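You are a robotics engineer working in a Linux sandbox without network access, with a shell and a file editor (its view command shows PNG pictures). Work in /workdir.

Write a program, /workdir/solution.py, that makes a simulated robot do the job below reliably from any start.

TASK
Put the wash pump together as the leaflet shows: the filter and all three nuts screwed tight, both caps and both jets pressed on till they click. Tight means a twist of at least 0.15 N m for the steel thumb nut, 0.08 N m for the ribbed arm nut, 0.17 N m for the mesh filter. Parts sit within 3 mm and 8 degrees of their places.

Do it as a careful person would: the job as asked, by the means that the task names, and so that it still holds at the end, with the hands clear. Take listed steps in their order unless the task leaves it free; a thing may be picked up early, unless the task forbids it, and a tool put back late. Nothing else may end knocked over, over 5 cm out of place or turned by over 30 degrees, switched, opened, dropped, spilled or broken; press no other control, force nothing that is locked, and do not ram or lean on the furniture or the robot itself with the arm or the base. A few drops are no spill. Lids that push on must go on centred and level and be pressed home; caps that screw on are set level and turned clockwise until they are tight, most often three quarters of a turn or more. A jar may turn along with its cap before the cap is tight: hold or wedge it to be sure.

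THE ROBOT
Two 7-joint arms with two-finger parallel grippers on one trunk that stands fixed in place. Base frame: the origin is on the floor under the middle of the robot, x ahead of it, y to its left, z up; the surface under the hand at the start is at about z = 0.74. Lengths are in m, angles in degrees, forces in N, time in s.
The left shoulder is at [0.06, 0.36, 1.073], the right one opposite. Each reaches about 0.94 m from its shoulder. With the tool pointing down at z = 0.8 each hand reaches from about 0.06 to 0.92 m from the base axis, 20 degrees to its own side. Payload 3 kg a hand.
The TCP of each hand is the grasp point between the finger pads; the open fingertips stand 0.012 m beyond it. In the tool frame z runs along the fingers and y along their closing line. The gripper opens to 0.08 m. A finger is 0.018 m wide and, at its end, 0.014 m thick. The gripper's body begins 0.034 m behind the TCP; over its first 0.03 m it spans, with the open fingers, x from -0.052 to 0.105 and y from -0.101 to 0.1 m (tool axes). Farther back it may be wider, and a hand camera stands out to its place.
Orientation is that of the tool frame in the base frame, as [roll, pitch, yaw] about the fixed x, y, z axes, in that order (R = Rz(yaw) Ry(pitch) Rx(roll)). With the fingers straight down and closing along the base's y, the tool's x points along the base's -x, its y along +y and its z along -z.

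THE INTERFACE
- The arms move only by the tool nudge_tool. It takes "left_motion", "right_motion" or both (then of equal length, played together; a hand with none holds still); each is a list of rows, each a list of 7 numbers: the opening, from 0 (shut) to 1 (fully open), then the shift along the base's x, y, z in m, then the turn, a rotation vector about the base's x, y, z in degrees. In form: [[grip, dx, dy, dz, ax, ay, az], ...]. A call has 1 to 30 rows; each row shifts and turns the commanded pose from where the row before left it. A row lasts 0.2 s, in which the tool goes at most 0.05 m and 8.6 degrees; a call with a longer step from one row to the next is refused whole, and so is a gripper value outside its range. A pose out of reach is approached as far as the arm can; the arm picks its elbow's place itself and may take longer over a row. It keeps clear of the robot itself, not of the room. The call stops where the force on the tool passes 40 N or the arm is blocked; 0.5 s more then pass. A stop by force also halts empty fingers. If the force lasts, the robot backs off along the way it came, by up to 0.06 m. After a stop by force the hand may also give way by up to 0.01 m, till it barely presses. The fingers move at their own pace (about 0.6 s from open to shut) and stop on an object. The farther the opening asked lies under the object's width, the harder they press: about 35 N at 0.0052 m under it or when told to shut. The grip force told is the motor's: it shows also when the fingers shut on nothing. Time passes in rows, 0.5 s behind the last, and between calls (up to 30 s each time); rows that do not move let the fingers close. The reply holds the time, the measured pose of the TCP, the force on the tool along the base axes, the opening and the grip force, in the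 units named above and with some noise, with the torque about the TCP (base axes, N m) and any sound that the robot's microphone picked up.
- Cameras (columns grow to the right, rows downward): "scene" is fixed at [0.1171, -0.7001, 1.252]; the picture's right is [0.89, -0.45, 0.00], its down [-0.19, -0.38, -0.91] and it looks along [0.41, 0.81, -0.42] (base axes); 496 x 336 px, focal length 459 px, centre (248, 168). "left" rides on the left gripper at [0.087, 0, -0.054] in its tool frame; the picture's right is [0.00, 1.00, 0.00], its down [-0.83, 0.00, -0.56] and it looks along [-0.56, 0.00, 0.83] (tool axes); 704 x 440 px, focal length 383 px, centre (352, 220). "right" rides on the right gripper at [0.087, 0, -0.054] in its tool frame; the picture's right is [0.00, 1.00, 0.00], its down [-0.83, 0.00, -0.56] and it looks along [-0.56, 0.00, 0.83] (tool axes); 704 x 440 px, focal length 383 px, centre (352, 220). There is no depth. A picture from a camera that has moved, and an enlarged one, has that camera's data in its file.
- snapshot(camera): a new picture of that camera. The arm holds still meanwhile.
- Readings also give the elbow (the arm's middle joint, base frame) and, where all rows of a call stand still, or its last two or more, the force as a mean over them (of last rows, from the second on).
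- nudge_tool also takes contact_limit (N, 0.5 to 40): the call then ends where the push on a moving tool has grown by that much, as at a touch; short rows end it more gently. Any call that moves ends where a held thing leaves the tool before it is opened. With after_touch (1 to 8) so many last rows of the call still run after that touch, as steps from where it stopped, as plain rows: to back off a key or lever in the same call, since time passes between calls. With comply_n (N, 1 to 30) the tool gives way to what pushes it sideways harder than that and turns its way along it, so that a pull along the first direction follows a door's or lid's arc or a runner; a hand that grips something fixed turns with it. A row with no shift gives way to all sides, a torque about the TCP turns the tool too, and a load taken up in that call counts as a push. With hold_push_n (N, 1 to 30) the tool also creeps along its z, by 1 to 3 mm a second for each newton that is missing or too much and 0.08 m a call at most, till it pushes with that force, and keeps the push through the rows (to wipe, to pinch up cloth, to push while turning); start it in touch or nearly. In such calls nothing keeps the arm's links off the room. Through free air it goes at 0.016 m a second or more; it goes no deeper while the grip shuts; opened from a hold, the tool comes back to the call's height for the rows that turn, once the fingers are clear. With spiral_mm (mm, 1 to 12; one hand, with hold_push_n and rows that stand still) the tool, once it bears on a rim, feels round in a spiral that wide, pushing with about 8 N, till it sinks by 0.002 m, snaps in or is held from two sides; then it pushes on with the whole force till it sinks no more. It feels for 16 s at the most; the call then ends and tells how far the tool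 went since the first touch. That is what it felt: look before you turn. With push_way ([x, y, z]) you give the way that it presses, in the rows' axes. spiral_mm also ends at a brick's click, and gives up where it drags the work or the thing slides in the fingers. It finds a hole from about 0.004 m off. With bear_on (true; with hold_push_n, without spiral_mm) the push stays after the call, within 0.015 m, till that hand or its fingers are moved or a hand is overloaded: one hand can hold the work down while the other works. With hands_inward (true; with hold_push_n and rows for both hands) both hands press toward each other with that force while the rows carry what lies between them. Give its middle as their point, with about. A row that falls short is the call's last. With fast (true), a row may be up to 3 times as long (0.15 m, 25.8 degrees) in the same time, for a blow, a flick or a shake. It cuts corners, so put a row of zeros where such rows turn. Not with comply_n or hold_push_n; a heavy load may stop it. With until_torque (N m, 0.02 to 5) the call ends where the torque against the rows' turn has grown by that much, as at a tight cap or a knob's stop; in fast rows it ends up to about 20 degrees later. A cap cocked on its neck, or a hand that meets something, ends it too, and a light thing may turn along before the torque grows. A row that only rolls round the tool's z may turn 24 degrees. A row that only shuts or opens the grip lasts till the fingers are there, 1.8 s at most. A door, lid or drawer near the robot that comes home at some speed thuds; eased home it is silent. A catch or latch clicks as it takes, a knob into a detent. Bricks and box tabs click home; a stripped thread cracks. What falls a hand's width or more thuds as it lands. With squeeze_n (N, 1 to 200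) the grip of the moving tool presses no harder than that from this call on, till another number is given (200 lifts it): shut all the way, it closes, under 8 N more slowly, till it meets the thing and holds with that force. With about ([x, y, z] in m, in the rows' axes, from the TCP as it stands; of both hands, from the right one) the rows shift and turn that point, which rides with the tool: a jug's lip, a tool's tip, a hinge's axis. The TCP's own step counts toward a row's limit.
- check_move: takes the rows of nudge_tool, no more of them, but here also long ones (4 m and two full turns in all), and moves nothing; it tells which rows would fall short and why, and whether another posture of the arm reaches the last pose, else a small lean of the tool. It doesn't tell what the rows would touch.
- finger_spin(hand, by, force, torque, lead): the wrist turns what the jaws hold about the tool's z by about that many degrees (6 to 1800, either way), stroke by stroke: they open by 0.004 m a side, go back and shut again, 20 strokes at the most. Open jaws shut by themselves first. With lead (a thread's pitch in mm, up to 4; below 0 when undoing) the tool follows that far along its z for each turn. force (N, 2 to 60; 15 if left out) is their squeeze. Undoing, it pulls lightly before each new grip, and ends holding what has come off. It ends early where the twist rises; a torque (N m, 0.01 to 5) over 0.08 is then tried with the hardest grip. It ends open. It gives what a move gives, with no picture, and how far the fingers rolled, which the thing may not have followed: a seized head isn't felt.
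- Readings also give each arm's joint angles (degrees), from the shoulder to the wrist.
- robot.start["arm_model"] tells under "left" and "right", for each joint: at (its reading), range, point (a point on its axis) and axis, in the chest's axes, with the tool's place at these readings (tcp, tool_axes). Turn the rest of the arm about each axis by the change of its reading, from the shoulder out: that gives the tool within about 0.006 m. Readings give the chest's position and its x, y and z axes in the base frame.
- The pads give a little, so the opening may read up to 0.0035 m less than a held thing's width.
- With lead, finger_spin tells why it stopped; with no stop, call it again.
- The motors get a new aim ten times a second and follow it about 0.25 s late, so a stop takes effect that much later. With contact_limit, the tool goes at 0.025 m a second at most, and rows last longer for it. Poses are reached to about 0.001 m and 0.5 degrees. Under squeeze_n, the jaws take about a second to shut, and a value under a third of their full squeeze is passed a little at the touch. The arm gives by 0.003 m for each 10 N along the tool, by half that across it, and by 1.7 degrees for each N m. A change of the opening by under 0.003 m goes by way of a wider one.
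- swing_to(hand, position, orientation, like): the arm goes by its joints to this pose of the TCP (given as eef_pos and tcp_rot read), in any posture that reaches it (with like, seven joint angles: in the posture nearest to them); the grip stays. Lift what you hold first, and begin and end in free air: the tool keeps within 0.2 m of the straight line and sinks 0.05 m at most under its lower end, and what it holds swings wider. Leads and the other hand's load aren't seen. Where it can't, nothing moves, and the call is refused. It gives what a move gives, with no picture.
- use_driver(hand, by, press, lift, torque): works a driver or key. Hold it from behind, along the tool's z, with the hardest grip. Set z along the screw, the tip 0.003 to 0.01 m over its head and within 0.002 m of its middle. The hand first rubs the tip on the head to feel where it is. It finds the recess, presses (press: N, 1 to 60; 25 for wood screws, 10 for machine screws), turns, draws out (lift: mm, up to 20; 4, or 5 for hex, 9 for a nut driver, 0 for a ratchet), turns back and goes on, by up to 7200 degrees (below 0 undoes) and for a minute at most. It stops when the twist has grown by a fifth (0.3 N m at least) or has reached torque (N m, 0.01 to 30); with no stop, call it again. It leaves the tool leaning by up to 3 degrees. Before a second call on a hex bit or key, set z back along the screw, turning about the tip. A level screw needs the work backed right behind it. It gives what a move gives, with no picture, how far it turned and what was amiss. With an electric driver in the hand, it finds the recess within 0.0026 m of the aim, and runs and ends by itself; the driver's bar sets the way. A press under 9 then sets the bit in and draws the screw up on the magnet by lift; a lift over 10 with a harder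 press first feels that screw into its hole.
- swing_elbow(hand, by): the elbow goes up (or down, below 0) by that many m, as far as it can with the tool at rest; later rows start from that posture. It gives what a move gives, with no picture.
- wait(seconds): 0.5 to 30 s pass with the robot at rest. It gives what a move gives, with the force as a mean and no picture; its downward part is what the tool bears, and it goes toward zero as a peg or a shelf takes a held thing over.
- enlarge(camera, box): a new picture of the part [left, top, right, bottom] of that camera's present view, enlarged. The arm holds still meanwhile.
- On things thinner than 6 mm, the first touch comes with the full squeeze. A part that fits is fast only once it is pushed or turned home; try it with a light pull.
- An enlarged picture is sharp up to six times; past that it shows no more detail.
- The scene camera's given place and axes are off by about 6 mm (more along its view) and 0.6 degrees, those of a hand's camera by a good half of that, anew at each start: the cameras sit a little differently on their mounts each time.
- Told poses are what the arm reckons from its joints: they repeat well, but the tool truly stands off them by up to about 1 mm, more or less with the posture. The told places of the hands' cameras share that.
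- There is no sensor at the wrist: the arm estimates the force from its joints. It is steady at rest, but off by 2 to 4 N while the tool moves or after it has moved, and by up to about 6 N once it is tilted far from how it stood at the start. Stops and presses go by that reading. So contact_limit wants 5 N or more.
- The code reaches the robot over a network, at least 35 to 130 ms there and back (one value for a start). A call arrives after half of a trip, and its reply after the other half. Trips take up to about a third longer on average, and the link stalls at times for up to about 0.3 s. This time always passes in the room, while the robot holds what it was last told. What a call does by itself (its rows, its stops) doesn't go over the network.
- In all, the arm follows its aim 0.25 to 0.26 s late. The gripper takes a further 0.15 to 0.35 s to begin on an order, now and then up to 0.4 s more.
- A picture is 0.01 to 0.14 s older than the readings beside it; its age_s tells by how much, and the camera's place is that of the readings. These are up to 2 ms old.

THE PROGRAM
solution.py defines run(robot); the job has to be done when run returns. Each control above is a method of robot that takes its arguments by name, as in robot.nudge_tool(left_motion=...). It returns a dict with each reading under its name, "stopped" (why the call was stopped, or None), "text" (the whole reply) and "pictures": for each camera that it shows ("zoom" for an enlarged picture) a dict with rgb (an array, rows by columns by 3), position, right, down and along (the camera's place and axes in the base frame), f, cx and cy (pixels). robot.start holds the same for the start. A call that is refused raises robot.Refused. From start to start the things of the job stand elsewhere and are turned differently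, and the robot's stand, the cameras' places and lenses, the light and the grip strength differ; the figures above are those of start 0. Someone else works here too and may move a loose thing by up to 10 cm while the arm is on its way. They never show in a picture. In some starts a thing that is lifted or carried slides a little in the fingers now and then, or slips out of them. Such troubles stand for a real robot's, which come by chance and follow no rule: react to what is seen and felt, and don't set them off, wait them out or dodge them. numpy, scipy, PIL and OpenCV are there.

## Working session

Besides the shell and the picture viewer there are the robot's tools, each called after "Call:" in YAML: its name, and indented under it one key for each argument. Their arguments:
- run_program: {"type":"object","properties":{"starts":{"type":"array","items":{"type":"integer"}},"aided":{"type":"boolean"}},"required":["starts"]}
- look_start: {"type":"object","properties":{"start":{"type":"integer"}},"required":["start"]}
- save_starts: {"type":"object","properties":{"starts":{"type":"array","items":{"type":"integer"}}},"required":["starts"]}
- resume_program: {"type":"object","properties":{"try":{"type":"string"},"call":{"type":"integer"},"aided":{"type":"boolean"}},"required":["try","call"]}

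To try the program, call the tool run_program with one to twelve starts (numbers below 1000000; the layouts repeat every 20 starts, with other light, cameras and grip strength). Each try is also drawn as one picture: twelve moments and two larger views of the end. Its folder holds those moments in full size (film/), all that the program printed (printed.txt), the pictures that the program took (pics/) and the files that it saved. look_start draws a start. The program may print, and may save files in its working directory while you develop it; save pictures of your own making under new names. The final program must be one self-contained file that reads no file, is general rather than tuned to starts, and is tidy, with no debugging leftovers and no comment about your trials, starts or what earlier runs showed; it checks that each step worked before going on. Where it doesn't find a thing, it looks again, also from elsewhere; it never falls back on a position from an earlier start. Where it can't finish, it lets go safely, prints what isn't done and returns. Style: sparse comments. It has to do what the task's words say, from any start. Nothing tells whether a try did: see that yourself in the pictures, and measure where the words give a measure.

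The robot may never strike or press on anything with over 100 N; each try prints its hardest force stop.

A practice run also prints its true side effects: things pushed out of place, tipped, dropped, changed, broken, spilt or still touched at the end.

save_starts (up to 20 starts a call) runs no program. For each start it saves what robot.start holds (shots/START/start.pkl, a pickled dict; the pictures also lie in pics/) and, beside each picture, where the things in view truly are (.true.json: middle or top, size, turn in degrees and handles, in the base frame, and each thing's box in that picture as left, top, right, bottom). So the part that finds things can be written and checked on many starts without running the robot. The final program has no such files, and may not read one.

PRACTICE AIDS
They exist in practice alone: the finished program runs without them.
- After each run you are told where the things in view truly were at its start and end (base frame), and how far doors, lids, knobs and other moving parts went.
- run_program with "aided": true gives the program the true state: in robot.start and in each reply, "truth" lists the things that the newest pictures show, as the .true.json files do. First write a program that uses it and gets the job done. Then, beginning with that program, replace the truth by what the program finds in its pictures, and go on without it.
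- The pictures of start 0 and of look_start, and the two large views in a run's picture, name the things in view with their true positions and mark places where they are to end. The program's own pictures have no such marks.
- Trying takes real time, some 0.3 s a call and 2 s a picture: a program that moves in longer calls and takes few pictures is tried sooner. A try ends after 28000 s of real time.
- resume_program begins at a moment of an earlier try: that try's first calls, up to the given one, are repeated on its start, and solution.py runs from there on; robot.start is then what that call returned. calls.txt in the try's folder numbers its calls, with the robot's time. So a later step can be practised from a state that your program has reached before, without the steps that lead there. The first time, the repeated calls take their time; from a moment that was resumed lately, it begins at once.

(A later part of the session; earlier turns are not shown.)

```bash
cd /workdir && cat src/c_hand.py src/d_find.py src/e_plan.py dev/hooks.py dev/log.py dev/mock.py
```

```text
# ---------------------------------------------------------------- moving

REST = ((0, 0, 0), (0, 0, 0))


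class Hand:
    """One arm with its gripper and camera."""

    def __init__(self, robot, name, readings):
        self.robot, self.name, self.readings = robot, name, readings
        self.side = 1 if name == "left" else -1
        self.shoulder = 1000 * np.array(robot.start["arm_model"][name]["point"][0][:2])
        self.mount, self.calibrated, self.clicked = MOUNT, False, False
        self.rest = frame(380, 500 * self.side, TABLE + 320)
        self.opening, self.yaw, self.aim = self.gap, 0.0, self.pose

    @property
    def pose(self):
        pose = np.eye(4)
        pose[:3, :3] = Rotation.from_euler("xyz", self.readings[self.name + "_tcp_rot"], degrees=True).as_matrix()
        pose[:3, 3] = self.position
        return pose @ FLIP

    @property
    def position(self):
        return 1000 * np.array(self.readings[self.name + "_eef_pos"])

    @property
    def gap(self):
        return 1000 * self.readings[self.name + "_finger_gap"]

    @property
    def force(self):
        return np.array(self.readings[self.name + "_ft_force"])

    def distance(self, point):
        return norm(np.asarray(point)[:2] - self.shoulder)

    def strain(self, point):
        """How unwillingly the arm works at that point."""
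        distance = self.distance(point)
        return 0.004 * distance + 0.003 * max(distance - 730, 0) ** 2 + 0.001 * max(300 - distance, 0) ** 2

    def easy_yaw(self, point):
        """The yaw at that point which puts the wrist in the middle of its range."""
        dx, dy = np.asarray(point)[:2] - self.shoulder
        return np.degrees(np.arctan2(dy, dx)) - 45 * self.side

    def call(self, control, **arguments):
        reply = getattr(self.robot, control)(**arguments)
        self.readings.update({key: value for key, value in reply.items() if key.startswith(("left_", "right_"))})
        for sound in re.findall(r"snap|pop", " ".join(re.findall(r"heard:.*", reply["text"]))):
            self.clicked = sound == "snap"
        return reply

    def play(self, rows, **options):
        """Runs rows of (shift, turn), or of (shift, turn, opening)."""
        table = []
        for shift, turn, *opening in rows:
            self.opening = float(np.clip(opening[0] if opening else self.opening, 0, 80))
            table.append([self.opening / 80, *(np.array(shift) / 1000).tolist(), *np.array(turn, float).tolist()])
        for first in range(0, len(table), 30):
            reply = self.call("nudge_tool", **{self.name + "_motion": table[first:first + 30]}, **options)
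            for shift, turn, *_ in rows[first:first + 30]:
                self.aim = moved(self.aim, shift, turn)
            self.follow(reply["stopped"] or options.keys() & {"hold_push_n", "comply_n"})
            if reply["stopped"]:
                break
        return reply

    def follow(self, anew):
        """Keeps track of the commanded pose: sticking joints scatter the measured one around it."""
        pose = self.pose
        shift, turn = pose[:3, 3] - self.aim[:3, 3], turn_between(self.aim, pose)
        gain = 1.0 if anew or norm(shift) > 2.5 or norm(turn) > 2 else 0.2
        self.aim = moved(self.aim, gain * shift, gain * turn)
        wrist = self.readings[self.name + "_joint angles"][6]
        guess = self.easy_yaw(pose[:3, 3]) + self.side * (wrist + 45)
        self.yaw = guess + wrap(heading(pose) - guess)

    def rows_to(self, *poses, pace=48.0):
        """Rows through the poses; each yaw is reached the way that the wrist can go."""
        rows, pose, yaw = [], self.aim, self.yaw
        for goal in poses:
            easy = self.easy_yaw(goal[:3, 3])
            spin = wrap(heading(goal) - yaw)
            if abs(yaw + spin - easy) > 165:
                spin = easy + wrap(heading(goal) - easy) - yaw
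            lean = turn_between(moved(pose, turn=(0, 0, spin)), goal)
            shift = goal[:3, 3] - pose[:3, 3]
            count = int(max(norm(shift) / pace, np.hypot(spin, norm(lean)) / 8.2)) + 1
            start = pose
            for k in np.arange(1, count + 1) / count:
                step = moved(moved(start, turn=(0, 0, spin)), turn=k * lean)
                step = moved(step, k * shift, (0, 0, (k - 1) * spin))
                rows.append((step[:3, 3] - pose[:3, 3], turn_between(pose, step)))
                pose = step
            yaw += spin
        return rows

    def move(self, *poses, opening=None, pace=48.0, **options):
        if opening is not None:
            self.opening = min(opening, 80.0)
        return self.play(self.rows_to(*poses, pace=pace) + [REST] * (not options), **options)

    def is_at(self, pose):
        return norm(self.position - pose[:3, 3]) < 4 and norm(turn_between(self.pose, pose)) < 3

    def swing(self, pose):
        angles = Rotation.from_matrix((pose @ FLIP)[:3, :3]).as_euler("xyz", degrees=True)
        self.call("swing_to", hand=self.name, position=(pose[:3, 3] / 1000).tolist(), orientation=angles.tolist())
        self.follow(True)

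    def grip(self, opening, **options):
        return self.play([(*REST, opening)], **options)

    def look(self, points=None, margin=6.0):
        """A picture, enlarged to the given points if there are any."""
        if points is not None:
            local = apply(inv(self.pose @ self.mount), points)
            uv = np.array([WIDTH, HEIGHT]) / 2 + FOCUS * local[:, :2] / np.maximum(local[:, 2:], 1)
            size = np.ptp(uv, axis=0) + 2 * margin * FOCUS / max(local[:, 2].min(), 30)
            size = np.array([WIDTH, HEIGHT]) * max(size[0] / WIDTH, size[1] / HEIGHT, 0.25)
            if size[0] < 0.9 * WIDTH:
                corner = np.clip((uv.min(0) + uv.max(0) - size) / 2, 0, np.array([WIDTH, HEIGHT]) - size)
                box = [int(v) for v in (*corner, *(corner + size))]
                return View(self, self.call("enlarge", camera=self.name, box=box)["pictures"]["zoom"])
        return View(self, self.call("snapshot", camera=self.name)["pictures"][self.name])


def aimed_at(point, distance, yaw, pitch=0.0):
    """The hand's pose that has the point in the middle of the picture."""
    pose = frame(yaw=yaw, pitch=pitch)
    return moved(pose, np.asarray(point) - apply(pose @ MOUNT, (0, 0, distance)))


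def corners(shape, pose):
    x, y = shape.half
    return apply(pose, [(i * x, j * y, z) for i in (1, -1) for j in (1, -1) for z in (0, shape.height)])


# ---------------------------------------------------------------- finding things on the mat

# The heights at which a thing shows its outline best, and its colour against the mat's: brightness, red, blue.
LOOKS = {
    "housing": ([30.0], (0.0, 0.08, 0.17)),
    "seal": ([8.0], (-0.5, 0.44, -0.11)),
    "impeller": ([2.0], (0.15, 0.1, 0.08)),
    "impeller cap": ([9.5], (-0.15, 0.39, 0.67)),
    "cover": ([3.8], (-0.4, -0.32, 0.6)),
    "thumb nut": ([17.8], (0.3, 0.09, 0.13)),
    "valve": ([13.6, 33.5], (-1.1, 0.04, 0.08)),
    "valve cap": ([23.8], (0.03, 0.58, 0.35)),
    "filter": ([45.6], (-0.85, 0.07, 0.11)),
    "strainer": ([22.6], (0.25, -0.01, 0.2)),
    "thrust ring": ([9.8], (0.0, 0.19, -0.75)),
    "spray arm": ([9.1], (0.4, 0.09, 0.13)),
    "arm nut": ([15.4], (-0.65, 0.09, 0.14)),
    "jet": ([10.2], (-0.15, 0.5, -0.46)),
}
AREA = np.array([[120.0, -620.0], [1040.0, 620.0]])


def likeness(tints, colour):
    off = tints - np.float32(colour)
    spread = 0.045 + 0.2 * np.hypot(*colour[1:])
    return np.exp(-0.5 * ((off[..., 0] / 0.4) ** 2 + (off[..., 1] ** 2 + off[..., 2] ** 2) / spread ** 2))


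def bare(tints):
    """How surely each pixel shows the mat."""
    off = np.hypot(tints[..., 1] + tints[..., 2], 0.6 * (tints[..., 1] - tints[..., 2]))
    return np.clip((0.15 - off) / 0.05, 0, 1) * (tints[..., 0] > -0.8)


def grid(low, high, cell, z):
    xs, ys = np.arange(low[0], high[0], cell), np.arange(low[1], high[1], cell)
    return np.stack(np.meshgrid(xs, ys, [z]), -1)[:, :, 0]


def flattened(view, points):
    """Where the points of a level grid lie in the picture, and which of them it shows."""
    uv = view.project(points).astype(np.float32)
    return uv, cv2.remap(view.open_pixels, uv[..., 0], uv[..., 1], cv2.INTER_NEAREST) > 0


def stencils(shape, level, cell, yaw):
    """The thing's outline, face and surround at that height, as seen from above."""
    size = int((norm(shape.half) if shape.period else shape.radius) / cell + 12 / cell)
    points = grid([-size * cell] * 2, [(size + 0.5) * cell] * 2, cell, level - 0.7)
    face = shape.holds(apply(frame(yaw=-yaw), points)).astype(np.uint8)
    edges = shape.edges[abs(shape.edges[:, 2] - level) < 1.6]
    places, along = apply(frame(yaw=yaw), edges[:, :3]), apply(frame(yaw=yaw), edges[:, 3:])
    outline = np.zeros(face.shape + (2,), np.float32)
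    np.add.at(outline, tuple(np.round(places[:, 1::-1] / cell + size).astype(int).T), -doubled(along[:, :2]) / len(edges))
    body = cv2.fillConvexPoly(face.copy(), cv2.convexHull(cv2.findNonZero(face)), 1)
    away = cv2.distanceTransform(1 - body, cv2.DIST_L2, 3) * cell
    surround = (away > 3) & (away < 9)
    return outline, np.float32(face / face.sum()), np.float32(surround / surround.sum())


def match(views, shape, colour, points, cell, yaws):
    """How well the thing would explain the pictures at each point of a level grid, and at which yaw."""
    layers, counts = np.zeros(points.shape[:2] + (4,), np.float32), np.full(points.shape[:2], 1e-3, np.float32)
    for view in views:
        uv, seen = flattened(view, points)
        seen &= sample(view.masked, uv) == 0
        tints = sample(view.tints, uv)
        field = edge_field(sample(view.image, uv), 3 * view.grain + 2)
        layers += np.dstack([field, likeness(tints, colour), bare(tints)]) * seen[..., None]
        counts += seen
    layers = [np.ascontiguousarray(layers[..., k] / counts) for k in range(4)]
    best, best_yaw = np.zeros(counts.shape, np.float32), np.zeros(counts.shape)
    for yaw in yaws:
        outline, face, surround = stencils(shape, points[0, 0, 2] - TABLE, cell, yaw)
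        edge = sum(cv2.filter2D(layers[k], -1, np.ascontiguousarray(outline[..., k])) for k in (0, 1))
        score = np.maximum(edge, 0) * cv2.filter2D(layers[2], -1, face) * (0.25 + cv2.filter2D(layers[3], -1, surround))
        best_yaw[score > best] = yaw
        best = np.maximum(best, score)
    return best, best_yaw


def spot(views, name, count=5):
    """The likeliest places of a thing in one hand's pictures, as (score, pose)."""
    shape, (levels, colour) = SHAPES[name], LOOKS[name]
    cell, yaws = (2.5, range(0, shape.period, 4)) if shape.period >= 180 else (1.25, [0])
    middles = np.array([view.aim_point() for view in views])
    low, high = np.maximum(middles.min(0) - 330, AREA[0]), np.minimum(middles.max(0) + 330, AREA[1])
    scores = 1.0
    for level in levels:
        points = grid(low, high, cell, TABLE + level)
        score, yaw = match(views, shape, colour, points, cell, yaws)
        scores = scores * cv2.dilate(score, np.ones((len(levels),) * 2)) ** (1 / len(levels))
    found = []
    for _ in range(count):
        row, col = np.unravel_index(scores.argmax(), scores.shape)
        found.append((float(scores[row, col]), frame(*points[row, col, :2], TABLE, yaw[row, col])))
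        cv2.circle(scores, (int(col), int(row)), int(max(shape.half.min(), 14) / cell), 0, -1)
    return found


# ---------------------------------------------------------------- keeping clear

def silhouettes(view, things, margin):
    """The pixels that the things cover, with a margin in mm."""
    mask = np.zeros(view.rgb.shape[:2], np.uint8)
    for shape, pose in things:
        feet = shape.tops * [1, 1, 0]
        uv = view.project(apply(pose, np.vstack([shape.tops, feet])))
        hull = cv2.convexHull(np.clip(uv, -3000, 3000).astype(np.int32))
        cv2.fillConvexPoly(mask, hull, 1)
        cv2.polylines(mask, [hull], True, 1, int(min(2 * margin / view.pixel(pose[:3, 3]), 99)) + 1)
    return mask


class Terrain:
    """The mat, and whatever stands on or beside it that is not part of the job."""
    CELL = 4.0

    def __init__(self, views, things):
        self.cells = grid(*AREA, self.CELL, TABLE)
        mat, strange, shown = np.zeros((3, *self.cells.shape[:2]), bool)
        for view in views:
            seen, empty, known = self.read(view, things)
            mat, strange, shown = mat | seen & empty, strange | seen & ~empty & ~known, shown | seen
        blocked = cv2.morphologyEx(np.uint8(~mat & (strange | ~shown)), cv2.MORPH_OPEN, np.ones((2, 2), np.uint8))
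        self.free = blocked == 0

        # What rises behind the mat may be a leaning leaflet; what lies beside it is taken for a mound.
        index = np.arange(blocked.shape[1])
        last_free = np.maximum.accumulate(np.where(self.free, index, -1), axis=1)
        behind = np.where(last_free < 0, 0, index - last_free)
        beside = cv2.distanceTransform(blocked, cv2.DIST_L2, 3)
        across = self.free.sum(1, keepdims=True) * self.CELL > 200
        depth = np.where(across, behind, beside) * self.CELL
        heights = np.minimum(np.where(across, 18, -4) + 1.5 * depth, 270)
        self.tops = (self.cells + heights[..., None] * [0, 0, 1])[depth > 0]

    def read(self, view, things):
        uv, seen = flattened(view, self.cells)
        return seen, sample(bare(view.tints), uv) > 0.5, sample(silhouettes(view, things, 4), uv) > 0

    def changed(self, view, things, near):
        """Whether the picture shows something new on the mat near that point."""
        seen, empty, known = self.read(view, things)
        doubtful = cv2.dilate(np.uint8(~self.free), np.ones((19, 19), np.uint8)) > 0
        new = seen & ~empty & ~known & ~doubtful & (norm(self.cells[..., :2] - near[:2], axis=2) < 120)
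        return cv2.erode(np.uint8(new), np.ones((3, 3), np.uint8)).any()

    def room(self, things):
        """Each cell's distance from the nearest thing or edge."""
        free = np.uint8(self.free)
        for shape, pose in things:
            cols, rows = np.round((apply(pose, shape.tops)[:, :2] - AREA[0]) / self.CELL).astype(int).T
            free[np.clip(rows, 0, free.shape[0] - 1), np.clip(cols, 0, free.shape[1] - 1)] = 0
        return cv2.distanceTransform(free, cv2.DIST_L2, 5) * self.CELL


def hand_boxes(opening):
    """The hand's underside: from x, to x, from |y|, to |y|, height."""
    inner = opening / 2
    return np.array([(-9, 9, inner, inner + 14.5, -12), (-10, 10, inner, inner + 21, 5), (-11, 11, inner, inner + 27, 14),
                     (-21, 21, 0, 102, 34), (-33, 33, 0, 105, 56), (28, 53, 0, 18, 42), (-106, -73, 0, 23, 46),
                     (-75, 0, 0, 16, 60), (-55, 55, 0, 55, 100)])


def clearances(tops, point, opening, yaws, sight=0.0):
    """The room that the upright hand has at that point for each yaw, up to 12 mm. Whatever would
    hide a thing of radius sight from the camera counts against it as well."""
    tops = tops - point
    tops = tops[(np.hypot(tops[:, 0], tops[:, 1]) < 125) & (tops[:, 2] > -20)]
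    x0, x1, y0, y1, low = hand_boxes(opening).T[..., None]
    over = np.maximum(low - tops[:, 2], 0) * 2
    rooms = []
    for yaw in yaws:
        x, y, z = apply(frame(yaw=-yaw), tops).T
        dx, dy = np.maximum(np.maximum(x0 - x, x - x1), 0), np.maximum(np.maximum(y0 - abs(y), abs(y) - y1), 0)
        gaps = np.sqrt(dx ** 2 + dy ** 2 + over ** 2)
        room = gaps.min(initial=12.0) - np.log1p(np.sum(gaps == 0))
        hidden = (abs(y) < sight) & (x < -sight) & (x > -90) & (z > -x - sight - 12)
        rooms.append(room * (1 - 0.4 * min(hidden.sum() / 12, 1)) if room > 0 else room)
    return np.array(rooms)


def safe_height(tops, pose, opening, load):
    """The height at which the hand, placed and turned like the pose, clears everything.
    load is the radius of what it holds and how far that hangs down."""
    tops = tops[norm(tops[:, :2] - pose[:2, 3], axis=1) < 140]
    x, y, z = apply(frame(yaw=-heading(pose)), tops - [*pose[:2, 3], 0]).T
    x0, x1, _, y1, low = np.vstack([hand_boxes(opening), (-load[0], load[0], 0, load[0], -load[1])]).T[..., None]
    under = (x > x0 - 15) & (x < x1 + 15) & (abs(y) < y1 + 15)
    return (z - low)[under].max(initial=TABLE + max(load[1], 12)) + 22


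# ======== dev hooks
import os, pickle, time
_fit = fit
_count = [0]
SAVE = True
def overlay(view, shape, pose, screens=(), col=(255, 0, 0), im=None):
    im = view.rgb.copy() if im is None else im
    e = view.edges_of(shape, pose, screens)
    if len(e):
        for u, v in view.project(apply(pose, e[:, :3])):
            cv2.circle(im, (int(u * 16), int(v * 16)), 9, col, -1, cv2.LINE_AA, 4)
    return im
def fit(views, shape, pose, slack, reach=2.0, screens=()):
    out, share = _fit(views, shape, pose, slack, reach, screens)
    if SAVE:
        name = ([k for k, s in SHAPES.items() if s is shape] + ['housing'])[0].replace(' ', '')
        _count[0] += 1
        im = np.ascontiguousarray(overlay(views[-1], shape, out, screens)[::-1, ::-1, ::-1])
        cv2.putText(im, '%.2f' % share, (3, 430), 0, 0.6, (0, 255, 255), 2)
        os.makedirs('fits', exist_ok=True); cv2.imwrite('fits/%03d_%s.jpg' % (_count[0], name), im)
    return out, share
def show(T):
    return '(%.2f %.2f %.2f | %.2f %.2f %.1f)' % (*T[:3, 3], np.degrees(-T[1, 2]), np.degrees(T[0, 2]), heading(T))
NAMES = {'pump housing': 'housing', 'shaft seal': 'seal', 'pump impeller': 'impeller', 'pump cover': 'cover', 'spare spray arm': 'spray arm', 'drain valve': 'valve',
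         'coarse strainer': 'strainer', 'steel thumb nut': 'thumb nut', 'ribbed arm nut': 'arm nut', 'spray jet': 'jet', 'mesh filter': 'filter'}
def true_poses(T):
    out = []
    for t in T:
        n = NAMES.get(t['name'], t['name'])
        P = frame(t['centre'][0] * 1000, t['centre'][1] * 1000, t['foot_top_z'][0] * 1000, t['yaw'])
        if n == 'housing': P = P @ frame(0, -10)
        out.append((n, P))
    return out

# ======== dev log
import traceback
T0 = time.time(); LOG = open('log.txt', 'w', buffering=1); CALLS = [0]; STATE = {}
def log(*a): print('%4d t%.0f' % (CALLS[0], STATE.get('clock', 0)), *a, file=LOG)
def say(*a): log(*a); print(*a)
_call = Hand.call
def call(h, control, **kw):
    try: r = _call(h, control, **kw)
    except Exception as e:
        log('REFUSED', control, e); raise
    CALLS[0] += 1; STATE['clock'] = r.get('clock', STATE.get('clock', 0))
    if r.get('truth'): STATE['truth'] = r['truth']
    if control not in ('snapshot', 'enlarge'):
        extra = [l for l in r['text'].split('\n') if not l.startswith(('left_', 'right_', 'chest', 'clock', 'stopped', 'stops so')) and 'joints allow' not in l]
        rows = kw.get(h.name + '_motion', [])
        log('   ', h.name[0], control[:5], len(rows), {k: v for k, v in kw.items() if 'motion' not in k and k != 'hand'} or '', show(h.pose), 'gap %.1f/%.0f' % (h.gap, r[h.name + '_grip_force']), r[h.name + '_ft_force'], r[h.name + '_ft_torque'], (r['stopped'] or '')[:90], [e[:160] for e in extra] or '')
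    return r
Hand.call = call
def truth(name, near=None):
    c = [(p, t) for t in STATE.get('truth', []) for n, p in true_poses([t]) if n == name]
    if not c: return '-'
    p, t = min(c, key=lambda c: norm(c[0][:3, 3] - near) if near is not None else 0)
    return 'TRUE(%.0f %.0f %.0f yaw %.0f tilt %.0f)' % (*p[:3, 3], heading(p), t['tilt'])
_fit2 = fit
def fit(views, shape, pose, slack, reach=2.0, screens=()):
    out, share = _fit2(views, shape, pose, slack, reach, screens)
    name = ([k for k, s in SHAPES.items() if s is shape] + ['housing'])[0]
    inhand = np.allclose(views[0].tool, np.eye(4))
    world = JOB[0].hand.pose @ out if inhand else out
    log('    fit#%d v%d' % (_count[0], getattr(views[0], 'n', 0)), name, show(out), '%.2f' % share, show(world) if inhand else '', truth(name, world[:3, 3]))
    return out, share
JOB = [None]
def traced(name, after=None):
    f = getattr(Job, name)
    def g(s, *a, **k):
        JOB[0] = s; log(name, *[getattr(x, 'name', '') for x in a])
        try: r = f(s, *a, **k)
        except Exception as e:
            log('  !', name, repr(e)); raise
        if after: after(s, r, *a)
        return r
    setattr(Job, name, g)
for n in ('survey', 'put_down', 'press_with_fingertips', 'screw', 'take_back'): traced(n)
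traced('calibrate', lambda s, r: log('  mount', np.round(s.hand.mount[:3, 3] - MOUNT[:3, 3], 2), np.round(turn_between(MOUNT, s.hand.mount), 2)))
traced('find_parts', lambda s, r, g: [log('  found', t.name, show(t.pose)) for t in s.loose])
traced('pick', lambda s, r, *a: log('  grasp', show(s.grasp), 'seen', show(s.grasp_seen)))
traced('check_grasp', lambda s, r: log('  grasp', show(s.grasp), 'seen', show(s.grasp_seen)))
traced('insert', lambda s, r, step: log('  depth %.1f' % s.depth(step)))
traced('press', lambda s, r: log('  clicked', r))
traced('inspect', lambda s, r, step: (log('  over %.2f' % r), STATE.__setitem__('over', r)))
_do = Job.do
def do(s, step):
    JOB[0] = s
    ok = _do(s, step)
    say('%s %s %s over %.1f call %d t%.0f real %.0f' % ('ok  ' if ok else 'FAIL', step.name, s.hand.name[0], STATE.get('over', 99), CALLS[0], STATE['clock'], time.time() - T0))
    pickle.dump(dict(todo=len(s.todo) - 1, pump=[(t.name, t.pose) for t in s.pump], loose=[(t.name, t.pose) for t in s.loose], terrain=s.terrain and s.terrain.__dict__, hand=s.hand.name,
                     mounts=[h.mount for h in s.hands]), open('state_%d.pkl' % CALLS[0], 'wb'))
    return ok or (GO_ON and any(t.name == step.name for t in s.pump))
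Job.do = do
GO_ON = True
_look = Hand.look
def look(h, *a, **k):
    v = _look(h, *a, **k); v.n = STATE['views'] = STATE.get('views', 0) + 1
    if SAVE:
        os.makedirs('views', exist_ok=True); s = JOB[0]
        pickle.dump(dict(hand=h.name, tool=v.tool, gap=v.gap, mount=h.mount, png=cv2.imencode('.png', v.rgb, [cv2.IMWRITE_PNG_COMPRESSION, 1])[1], f=v.f, cx=v.centre[0] + .5, cy=v.centre[1] + .5, truth=STATE.get('truth'),
            pump=[(t.name, t.pose) for t in s.pump], loose=[(t.name, t.pose) for t in s.loose], held=s.held and (s.held.name, s.grasp)), open('views/%d.pkl' % v.n, 'wb'))
    return v
Hand.look = look
_changed = Terrain.changed
def changed(t, view, things, near):
    r = _changed(t, view, things, near)
    if r:
        log('  changed v%d' % view.n); pickle.dump(t.__dict__, open('views/%d_terrain.pkl' % view.n, 'wb'))
    return r
Terrain.changed = changed
START = int(os.getcwd().split('start')[-1]) if 'start' in os.getcwd() else -1
_run = run
def run(robot):
    try: _run(robot)
    except Exception:
        log(traceback.format_exc()); print(traceback.format_exc()[-400:])
"""kinematic smoke test: python3 dev/mock.py  (after ./build.sh dev)"""
import os,sys,pickle,glob,time
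sys.path.insert(0,'/workdir'); import truthlib
os.makedirs('/tmp/mock',exist_ok=True); os.chdir('/tmp/mock')
exec(open('/workdir/solution.py').read()); SAVE=False
N=int(sys.argv[1]) if len(sys.argv)>1 else 22
SV=pickle.load(open(glob.glob('/workdir/runs/0[12][90]_start%d/survey.pkl'%N)[0],'rb'))
TRUE=[(k,p) for k,p in true_poses(truthlib.truth(N%20)) if k in SHAPES]
class Robot:
    class Refused(Exception): pass
    def __init__(s):
        s.start=pickle.load(open('/workdir/shots/0/start.pkl','rb')); s.r={k:v for k,v in s.start.items() if k.startswith(('left','right'))}; s.t=0
        s.yaw={'left':0,'right':0}
    def reply(s,**k): return dict(s.r,clock=s.t,stopped=None,text='heard: snap',**k)
    def nudge_tool(s,left_motion=None,right_motion=None,**k):
        n='left' if left_motion else 'right'; rows=left_motion or right_motion; assert 0<len(rows)<=30
        R=Rotation.from_euler('xyz',s.r[n+'_tcp_rot'],degrees=True); p=np.array(s.r[n+'_eef_pos'])
        for g,*d in rows:
            assert 0<=g<=1 and norm(d[:3])<=.05 and (norm(d[3:])<=8.6 or norm(d[:5])==0 and abs(d[5])<=24),d
            p=p+d[:3]; R=Rotation.from_rotvec(d[3:],degrees=True)*R; s.yaw[n]+=d[5]; s.t+=.2
        s.t+=.6; s.r[n+'_tcp_rot']=R.as_euler('xyz',degrees=True).tolist(); s.r[n+'_eef_pos']=p.tolist()
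        s.r[n+'_finger_gap']=g*.08 if g else JOB[0].todo[0].width/1000
        h=[h for h in JOB[0].hands if h.name==n][0]; q=list(s.r[n+'_joint angles']); q[6]=h.side*(s.yaw[n]-h.easy_yaw(p*1000))-45; s.r[n+'_joint angles']=q
        assert abs(q[6]+45)<166,q
        return s.reply()
    def snapshot(s,camera,box=None):
        p=np.array(s.r[camera+'_eef_pos'])*1000
        v=min(SV,key=lambda v:norm(v['tool'][:3,3]-p))
        return dict(text='',truth=v['truth'],pictures={camera:v['pic'],'zoom':v['pic']})
    enlarge=snapshot
def _fit2(views,shape,pose,*a): return pose,.9
def search(view,shape,pose,*a): return pose
def spot(views,name,count=5): return [(.9,p) for k,p in TRUE if k==name]
Terrain.changed=lambda *a:False
t=time.time(); run(Robot()); print(time.time()-t)
```

```bash
cd /workdir && n=$(grep -n "pick jet" runs/024_start3/log.txt | head -1 | cut -d: -f1); tail -n +$n runs/024_start3/log.txt | cut -c1-230 | head -130
```

```text
 588 t1084 pick jet jet
 589 t1089     l nudge 12  (314.90 54.90 884.50 | 0.61 0.05 -94.9) gap 27.7/0 [1.6, -1.0, 0.0] [0.06, 0.08, -0.13]  
 590 t1091     l nudge 1 {'contact_limit': 15} (314.80 54.90 856.50 | 0.61 0.05 -94.9) gap 27.7/0 [1.1, -0.8, 1.1] [0.04, -0.01, -0.02]  
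 591 t1091     fit#323 v194 jet (314.08 53.24 739.57 | -0.01 -0.00 0.0) 0.85  TRUE(314 54 740 yaw 10 tilt 0)
 591 t1091   changed v194
 591 t1091   ! pick Trouble('something has moved')
 591 t1091 survey
 592 t1092     l nudge 3  (315.40 55.00 911.80 | 0.61 0.05 -94.9) gap 27.7/0 [1.2, -0.9, -0.8] [-0.08, 0.1, -0.13]  
 593 t1096     l nudge 16  (713.50 218.90 1067.70 | -8.97 19.39 25.1) gap 79.6/0 [1.0, 0.7, 0.0] [-0.08, 0.07, -0.02]  
 595 t1098     l nudge 5  (544.30 217.20 1068.40 | -8.90 19.33 25.0) gap 79.6/0 [0.7, -0.5, -0.6] [0.07, 0.08, -0.02]  
 597 t1100     l nudge 5  (373.60 218.00 1067.60 | -9.35 19.43 24.9) gap 79.6/0 [2.0, -0.8, -1.2] [0.29, 0.01, 0.0]  
 599 t1102     l nudge 7  (380.40 500.40 1059.90 | -0.10 -0.10 -0.2) gap 79.6/0 [2.0, 0.5, -2.1] [-0.03, 0.15, 0.05]  
 600 t1105     r nudge 11  (713.80 -217.80 1067.70 | 8.85 19.45 -25.0) gap 80.1/0 [0.5, -0.5, -0.2] [0.16, 0.04, -0.07]  
 602 t1107     r nudge 5  (543.50 -217.60 1067.80 | 9.03 19.37 -25.0) gap 80.1/0 [0.0, -0.4, 0.0] [-0.01, 0.0, 0.03]  
 604 t1109     r nudge 5  (374.00 -218.20 1067.90 | 9.20 19.49 -25.0) gap 80.1/0 [0.1, 0.7, 0.2] [-0.12, 0.01, -0.01]  
 605 t1109     fit#324 v197 housing (515.24 -1.72 740.64 | 0.15 0.38 -102.5) 0.62  TRUE(514 -3 740 yaw -103 tilt 0)
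 605 t1109     fit#325 v195 housing (780.63 127.60 741.11 | -0.23 -0.90 -162.9) 0.20  TRUE(514 -3 740 yaw -103 tilt 0)
 605 t1109     fit#326 v200 housing (515.00 -3.21 740.22 | 0.05 0.53 -102.8) 0.72  TRUE(514 -3 740 yaw -103 tilt 0)
 605 t1109     fit#327 v198 housing (830.66 -174.74 738.32 | 0.24 0.16 7.6) 0.23  TRUE(514 -3 740 yaw -103 tilt 0)
 605 t1109 find_parts 
 605 t1109   found jet (265.00 -150.76 740.00 | -0.00 0.00 0.0)
 605 t1109   found jet (315.00 54.24 740.00 | -0.00 0.00 0.0)
 605 t1109 pick jet jet
 606 t1120     r nudge 16  (264.40 -150.80 856.80 | -0.30 -0.00 90.8) gap 28.2/0 [0.1, -0.5, 0.6] [-0.05, -0.03, 0.03]  
 607 t1120     fit#328 v201 jet (264.27 -149.20 739.98 | 0.01 0.00 0.0) 0.87  TRUE(264 -150 740 yaw -28 tilt 0)
 608 t1122     r nudge 3  (264.00 -150.20 808.10 | 0.10 0.20 90.7) gap 28.2/0 [0.3, 0.1, 0.5] [-0.16, -0.07, 0.06]  ['right hand out of reach, approached as far as the arm can: row 2 (row 2: joint 4 at its end (1 is at the shoulde
 609 t1124     r nudge 3  (263.40 -150.50 858.60 | -0.11 0.60 90.9) gap 28.2/0 [0.7, -1.4, 0.0] [-0.01, -0.06, 0.02]  
 610 t1128     r swing 0 {'position': [0.26427419263622537, -0.14919907110735978, 0.8349802155753057], 'orientation': [180.0, 0.0, -89.09914228433765]} (264.60 -149.40 835.20 | 0.00 -0.10 90.9) gap 28.2/0 [-0.4, 0.6, 0.3] [-0.2, -
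 611 t1131     r nudge 2 {'contact_limit': 15} (263.70 -148.50 784.80 | -0.00 0.00 90.9) gap 28.2/0 [-0.1, -0.9, -0.8] [-0.08, -0.04, 0.01]  
 612 t1131     fit#329 v202 jet (264.26 -149.04 740.39 | 0.00 0.00 0.0) 0.86  TRUE(264 -150 740 yaw -28 tilt 0)
 613 t1133     r nudge 1 {'contact_limit': 10} (264.20 -148.90 754.40 | -0.00 0.00 90.8) gap 28.2/0 [0.0, -0.1, 0.4] [-0.23, -0.06, 0.07]  
 614 t1133     fit#330 v203 jet (264.34 -149.29 740.20 | -0.00 -0.00 0.0) 0.86  TRUE(264 -150 740 yaw -28 tilt 0)
 615 t1134     r nudge 1 {'squeeze_n': 35} (264.10 -148.80 754.50 | 0.00 -0.00 90.9) gap 15.0/36 [-0.1, 0.1, 0.3] [-0.24, -0.07, 0.09]  
 616 t1134     fit#331 v204 jet (-0.49 -0.19 -14.11 | 0.00 -0.00 -90.9) 0.79 (264.30 -149.29 740.39 | 0.00 0.00 0.0) TRUE(264 -150 740 yaw -28 tilt 0)
 616 t1134   grasp (-0.50 -0.19 -14.30 | 0.00 0.00 -90.9) seen (-0.49 -0.19 -14.11 | 0.00 -0.00 -90.9)
 616 t1134 insert jet
 617 t1136     r nudge 4  (263.90 -149.10 883.80 | 0.00 -0.00 90.9) gap 15.0/36 [1.5, 0.1, 0.1] [-0.2, 0.11, -0.07]  
 618 t1138     r nudge 9  (540.80 111.50 890.80 | -0.08 0.12 79.6) gap 15.0/36 [0.0, -0.5, 0.2] [-0.02, -0.08, 0.01]  
 619 t1138     fit#332 v205 housing (516.95 -2.64 740.15 | 0.05 -0.16 -99.1) 0.64  TRUE(514 -3 740 yaw -103 tilt 0)
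 620 t1140     r nudge 2  (535.00 113.70 873.20 | 0.18 -0.13 79.6) gap 15.0/36 [1.1, 0.0, -0.6] [-0.16, 0.09, -0.06]  
 621 t1140     r nudge 1 {'contact_limit': 15} (535.60 113.90 866.20 | 0.18 -0.13 79.6) gap 15.0/36 [0.0, -0.9, 0.2] [-0.08, -0.04, 0.02]  
 622 t1140     fit#333 v206 housing (517.20 -2.46 740.14 | 0.10 -0.16 -99.2) 0.61  TRUE(514 -3 740 yaw -103 tilt 0)
 623 t1140     fit#334 v207 spray arm (522.71 32.05 820.16 | 0.04 -0.01 81.0) 0.91  TRUE(522 31 820 yaw -99 tilt 0)
 623 t1140 check_grasp
 624 t1140     fit#335 v208 jet (-0.49 -0.22 -14.05 | 0.00 -0.01 -90.9) 0.74 (535.76 113.43 852.14 | 0.18 -0.13 -11.3) TRUE(535 113 852 yaw -39 tilt 0)
 624 t1140     fit#336 v208 jet (-0.49 0.62 -15.00 | -0.00 -0.02 -90.9) 0.33 (534.94 113.58 851.19 | 0.20 -0.14 -11.3) TRUE(535 113 852 yaw -39 tilt 0)
 624 t1140     fit#337 v208 jet (-0.49 0.07 -18.79 | 0.00 -0.03 -90.9) 0.33 (535.49 113.49 847.41 | 0.21 -0.14 -11.3) TRUE(535 113 852 yaw -39 tilt 0)
 624 t1140     fit#338 v208 jet (-0.49 0.17 -11.47 | -0.00 0.07 -90.9) 0.28 (535.38 113.48 854.73 | 0.11 -0.12 -11.3) TRUE(535 113 852 yaw -39 tilt 0)
 624 t1140   grasp (-0.50 -0.19 -14.30 | 0.00 0.00 -90.9) seen (-0.49 -0.19 -14.11 | 0.00 -0.00 -90.9)
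 625 t1142     r nudge 2  (535.30 113.60 854.00 | 0.08 -0.12 79.6) gap 15.0/36 [-0.1, -0.4, 0.6] [-0.06, 0.02, 0.0]  
 626 t1144     r nudge 5 {'contact_limit': 6} (535.80 113.40 845.10 | 0.18 -0.13 79.6) gap 15.0/36 [1.0, -0.2, 0.0] [-0.14, 0.14, 0.02]  
 626 t1144   depth 10.6
 626 t1144 press
 627 t1145     r nudge 3  (535.60 113.30 844.10 | 0.18 -0.13 79.6) gap 15.0/36 [1.0, -0.8, -0.1] [-0.03, 0.09, 0.04]  
 628 t1146     r nudge 3  (535.50 113.20 843.00 | 0.18 -0.13 79.6) gap 15.0/36 [0.6, -0.4, 0.9] [-0.1, 0.06, 0.05]  
 629 t1148     r nudge 3  (535.70 113.40 842.30 | 0.18 -0.13 79.6) gap 15.0/36 [0.7, 0.9, 2.0] [-0.21, 0.08, 0.04]  
 630 t1149     r nudge 3  (535.60 113.30 840.90 | 0.08 -0.12 79.6) gap 15.0/36 [-0.2, -0.1, 2.3] [-0.13, 0.04, 0.07]  ['heard: snap']
 631 t1150     r nudge 1  (535.50 113.30 841.20 | -0.02 -0.10 79.6) gap 15.0/36 [0.8, 0.0, 1.0] [-0.16, 0.12, 0.06]  
 631 t1150   clicked True
 632 t1151     r nudge 1  (535.50 113.30 841.10 | -0.02 -0.10 79.6) gap 22.0/0 [0.6, 0.2, 0.1] [-0.15, 0.12, 0.05]  
 632 t1151 inspect jet
 633 t1152     r nudge 3  (535.50 113.70 892.70 | 0.08 -0.12 79.6) gap 22.0/0 [-0.3, 1.1, 0.0] [-0.32, -0.08, -0.05]  
 634 t1153     r nudge 2  (535.00 113.00 893.50 | 0.08 -0.12 79.6) gap 22.0/0 [0.2, -0.9, -0.3] [-0.07, 0.0, -0.07]  
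 635 t1153     fit#339 v209 housing (516.58 -2.65 740.24 | 0.08 -0.15 -99.7) 0.60  TRUE(514 -3 740 yaw -103 tilt 0)
 636 t1153     fit#340 v210 jet (535.78 112.69 830.14 | 0.16 0.02 -11.8) 0.82  TRUE(536 112 830 yaw -39 tilt 0)
 636 t1153     fit#341 v210 jet (535.78 112.68 830.16 | 0.17 0.01 -11.8) 0.84  TRUE(536 112 830 yaw -39 tilt 0)
 636 t1153   over -0.16
 636 t1153 ok   jet r over -0.2 call 636 t1153 real 2116
 636 t1153 pick jet jet
 637 t1156     r nudge 6  (316.00 53.60 877.60 | -0.26 -0.14 118.4) gap 27.9/0 [1.1, 0.8, 0.0] [-0.15, 0.06, 0.0]  
 638 t1157     r nudge 1 {'contact_limit': 15} (315.50 53.90 856.60 | -0.31 -0.05 118.4) gap 27.9/0 [1.1, -1.1, -0.2] [0.03, -0.02, 0.07]  
 639 t1157     fit#342 v211 jet (314.30 53.59 740.49 | 0.01 0.01 0.0) 0.85  TRUE(314 54 740 yaw 10 tilt 0)
 640 t1158     r nudge 3  (314.20 53.80 784.90 | -0.05 0.31 118.4) gap 27.9/0 [0.5, 0.5, -0.3] [-0.11, 0.03, 0.0]  
 641 t1158     fit#343 v212 jet (314.41 53.59 740.36 | 0.00 0.00 0.0) 0.85  TRUE(314 54 740 yaw 10 tilt 0)
 642 t1160     r nudge 1 {'contact_limit': 10} (314.20 53.80 754.60 | -0.05 0.31 118.4) gap 27.9/0 [0.4, 0.0, -0.7] [-0.13, -0.08, 0.02]  
 643 t1160     fit#344 v213 jet (314.30 53.78 740.31 | 0.00 0.00 0.0) 0.84  TRUE(314 54 740 yaw 10 tilt 0)
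 644 t1162     r nudge 1 {'squeeze_n': 35} (314.10 53.90 754.70 | -0.05 0.31 118.4) gap 14.7/36 [0.6, 0.2, -1.1] [-0.13, -0.06, 0.0]  
 645 t1162     fit#345 v214 jet (-0.22 -0.23 -14.21 | -0.29 0.00 -118.4) 0.74 (314.33 53.80 740.49 | 0.08 0.06 -0.0) TRUE(314 54 740 yaw 10 tilt 0)
 645 t1162   grasp (-0.22 -0.23 -14.39 | -0.30 0.10 -118.4) seen (-0.22 -0.23 -14.21 | -0.29 0.00 -118.4)
 645 t1162 insert jet
 646 t1164     r nudge 4  (314.30 53.40 873.20 | -0.05 0.31 118.4) gap 14.7/36 [0.7, -0.6, 0.3] [-0.09, -0.05, -0.08]  
 647 t1165     r nudge 6  (508.90 -49.30 890.70 | 0.31 0.05 79.8) gap 14.7/35 [0.6, -0.8, 0.3] [0.0, 0.02, 0.02]  
 648 t1165     fit#346 v215 housing (514.73 -2.05 740.31 | 0.19 0.52 -102.9) 0.61  TRUE(514 -3 740 yaw -103 tilt 0)
 649 t1167     r nudge 2  (504.50 -47.80 874.00 | 0.10 0.39 75.4) gap 14.7/36 [0.2, 0.0, 0.0] [-0.21, -0.03, 0.11]  
 650 t1168     r nudge 1 {'contact_limit': 15} (504.10 -47.80 866.40 | 0.01 0.41 74.9) gap 14.7/36 [1.0, 0.0, 0.3] [-0.23, 0.09, 0.1]  
 651 t1168     fit#347 v216 housing (514.47 -1.93 739.90 | 0.22 0.60 -103.0) 0.64  TRUE(514 -3 740 yaw -103 tilt 0)
 652 t1168     fit#348 v217 spray arm (522.23 32.15 819.91 | -0.01 -0.03 77.2) 0.25  TRUE(522 32 820 yaw -99 tilt 0)
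 652 t1168 check_grasp
 653 t1168     fit#349 v218 jet (-0.22 -0.24 -14.15 | -0.28 0.09 -118.4) 0.75 (504.17 -48.07 852.24 | -0.15 0.16 -43.5) TRUE(504 -48 852 yaw -33 tilt 0)
 653 t1168     fit#350 v218 jet (-0.22 0.02 -14.28 | -0.30 0.08 -118.4) 0.41 (503.93 -48.00 852.12 | -0.14 0.15 -43.5) TRUE(504 -48 852 yaw -33 tilt 0)
 653 t1168     fit#351 v218 jet (-0.22 -1.00 -18.89 | -0.29 -0.08 -118.4) 0.28 (504.87 -48.27 847.51 | 0.01 0.11 -43.5) TRUE(504 -48 852 yaw -33 tilt 0)
 653 t1168     fit#352 v218 jet (-0.22 0.02 -11.32 | -0.29 -0.16 -118.4) 0.30 (503.94 -48.01 855.08 | 0.08 0.09 -43.5) TRUE(504 -48 852 yaw -33 tilt 0)
 653 t1168   grasp (-0.22 -0.23 -14.39 | -0.30 0.10 -118.4) seen (-0.22 -0.23 -14.21 | -0.29 0.00 -118.4)
 654 t1170     r nudge 2  (503.80 -46.90 854.70 | 0.10 0.39 75.0) gap 14.7/36 [0.2, -0.1, 0.3] [-0.18, 0.03, 0.09]  
 655 t1172     r nudge 5 {'contact_limit': 6} (504.50 -47.70 847.90 | -0.02 0.32 75.0) gap 14.7/36 [0.7, 0.2, 1.9] [-0.17, 0.06, 0.05] stopped in row 5 (right hand): the force on the tool changed by as much as was asked; the  
 656 t1173     r nudge 3 {'contact_limit': 6} (503.90 -47.10 853.50 | 0.01 0.41 75.0) gap 14.7/36 [1.0, -0.5, 0.4] [-0.1, 0.15, -0.07]  
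 657 t1174     r nudge 2  (504.20 -47.50 866.30 | 0.01 0.41 75.0) gap 14.7/36 [-1.0, 0.2, -0.3] [-0.07, -0.07, -0.14]  
 658 t1174     fit#353 v219 housing (514.55 -2.04 740.10 | 0.22 0.71 -102.9) 0.63  TRUE(514 -3 740 yaw -103 tilt 0)
 659 t1174     fit#354 v220 spray arm (522.40 32.14 820.31 | -0.04 0.03 76.9) 0.34  TRUE(522 32 820 yaw -99 tilt 0)
 659 t1174 check_grasp
 660 t1174     fit#355 v221 jet (-0.21 -0.26 -14.14 | -0.29 0.05 -118.4) 0.76 (504.29 -47.77 852.16 | -0.11 0.15 -43.4) TRUE(504 -48 852 yaw -33 tilt 0)
 660 t1174     fit#356 v221 jet (-0.22 0.59 -14.75 | -0.30 0.08 -118.4) 0.19 (503.47 -47.56 851.55 | -0.15 0.15 -43.4) TRUE(504 -48 852 yaw -33 tilt 0)
 660 t1174     fit#357 v221 jet (-0.22 -0.89 -18.90 | -0.29 -0.03 -118.4) 0.26 (504.86 -47.94 847.39 | -0.03 0.12 -43.4) TRUE(504 -48 852 yaw -33 tilt 0)
 660 t1174     fit#358 v221 jet (-0.22 -0.81 -11.59 | -0.28 0.13 -118.4) 0.32 (504.84 -47.92 854.71 | -0.19 0.17 -43.4) TRUE(504 -48 852 yaw -33 tilt 0)
 660 t1174   grasp (-0.22 -0.23 -14.39 | -0.30 0.10 -118.4) seen (-0.22 -0.23 -14.21 | -0.29 0.00 -118.4)
 661 t1176     r nudge 2  (502.90 -47.70 854.70 | 0.34 0.12 75.0) gap 14.7/36 [-1.0, -1.1, -0.2] [-0.02, -0.14, 0.14]  
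 662 t1178     r nudge 5 {'contact_limit': 6} (504.00 -47.40 847.50 | 0.41 -0.01 75.0) gap 14.7/36 [-1.0, -1.1, 3.7] [-0.09, -0.12, 0.09]  
 662 t1178   depth 12.7
 662 t1178 press
 663 t1179     r nudge 3  (504.00 -47.00 847.10 | 0.39 -0.10 74.9) gap 14.7/36 [-0.2, -0.9, 6.5] [-0.18, -0.06, 0.06]  
 664 t1181     r nudge 3  (504.20 -47.10 846.50 | 0.46 -0.23 74.9) gap 14.7/36 [-0.1, 0.0, 9.1] [-0.14, 0.0, 0.04]  
 665 t1182     r nudge 3  (504.10 -47.10 846.40 | 0.46 -0.23 74.9) gap 14.7/36 [0.6, -1.0, 9.3] [-0.1, 0.02, 0.03]  
 666 t1183     r nudge 3  (504.00 -47.10 846.10 | 0.43 -0.32 74.9) gap 14.7/37 [0.4, -0.7, 11.8] [-0.16, 0.02, 0.02]  
 667 t1184     r nudge 3  (504.50 -47.10 845.90 | 0.43 -0.32 74.9) gap 14.7/36 [-0.6, -1.5, 14.4] [-0.17, -0.1, 0.04]  
 668 t1186     r nudge 3  (504.90 -46.90 845.60 | 0.43 -0.32 74.9) gap 14.7/36 [-1.0, -1.7, 16.5] [-0.16, -0.11, 0.03]  
 669 t1187     r nudge 3  (505.10 -46.80 845.40 | 0.50 -0.45 74.9) gap 14.7/36 [-1.1, -2.0, 19.1] [-0.16, -0.13, 0.02]  
 670 t1188     r nudge 3  (505.20 -46.80 845.20 | 0.48 -0.54 74.9) gap 14.7/36 [-0.5, -0.6, 21.4] [-0.2, -0.12, 0.04]  
 671 t1189     r nudge 3  (505.50 -46.80 845.00 | 0.57 -0.57 74.9) gap 14.7/36 [-0.4, -0.8, 24.1] [-0.22, -0.12, 0.04]  
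 672 t1190     r nudge 3  (505.90 -46.60 844.80 | 0.57 -0.57 74.9) gap 14.7/36 [-0.9, -0.5, 26.5] [-0.28, -0.11, 0.04]  
 673 t1192     r nudge 3  (506.00 -46.10 844.50 | 0.45 -0.64 74.8) gap 14.7/36 [1.1, -1.1, 27.2] [-0.23, -0.06, 0.01]  
 674 t1193     r nudge 1  (505.60 -46.20 845.50 | 0.50 -0.45 75.0) gap 14.7/36 [2.7, 1.9, 14.9] [-0.14, -0.05, 0.01]  
 674 t1193   clicked False
 675 t1195     r nudge 1  (505.90 -46.60 847.20 | 0.50 -0.45 74.9) gap 21.8/0 [-1.0, -1.1, 0.5] [-0.1, -0.13, 0.02]  
 675 t1195 inspect jet
 676 t1196     r nudge 2  (503.40 -47.30 887.00 | 0.17 -0.15 74.9) gap 21.8/0 [-0.7, -0.9, 0.2] [0.06, -0.1, -0.03]  
 676 t1196   ! inspect Trouble('the arm does not reach')
 676 t1196 survey
 677 t1199     r nudge 11  (711.20 -201.00 1067.60 | 0.22 21.56 0.2) gap 79.4/0 [0.1, -0.3, 1.0] [-0.05, -0.19, 0.05]  
 679 t1201     r nudge 5  (541.20 -199.40 1068.10 | 0.16 21.37 0.1) gap 79.4/0 [0.1, 0.6, 0.0] [-0.05, -0.05, 0.01]  
 681 t1203     r nudge 5  (371.80 -200.60 1068.90 | 0.16 21.37 0.1) gap 79.4/0 [-1.2, 0.3, 0.5] [-0.14, -0.14, 0.0]  
```

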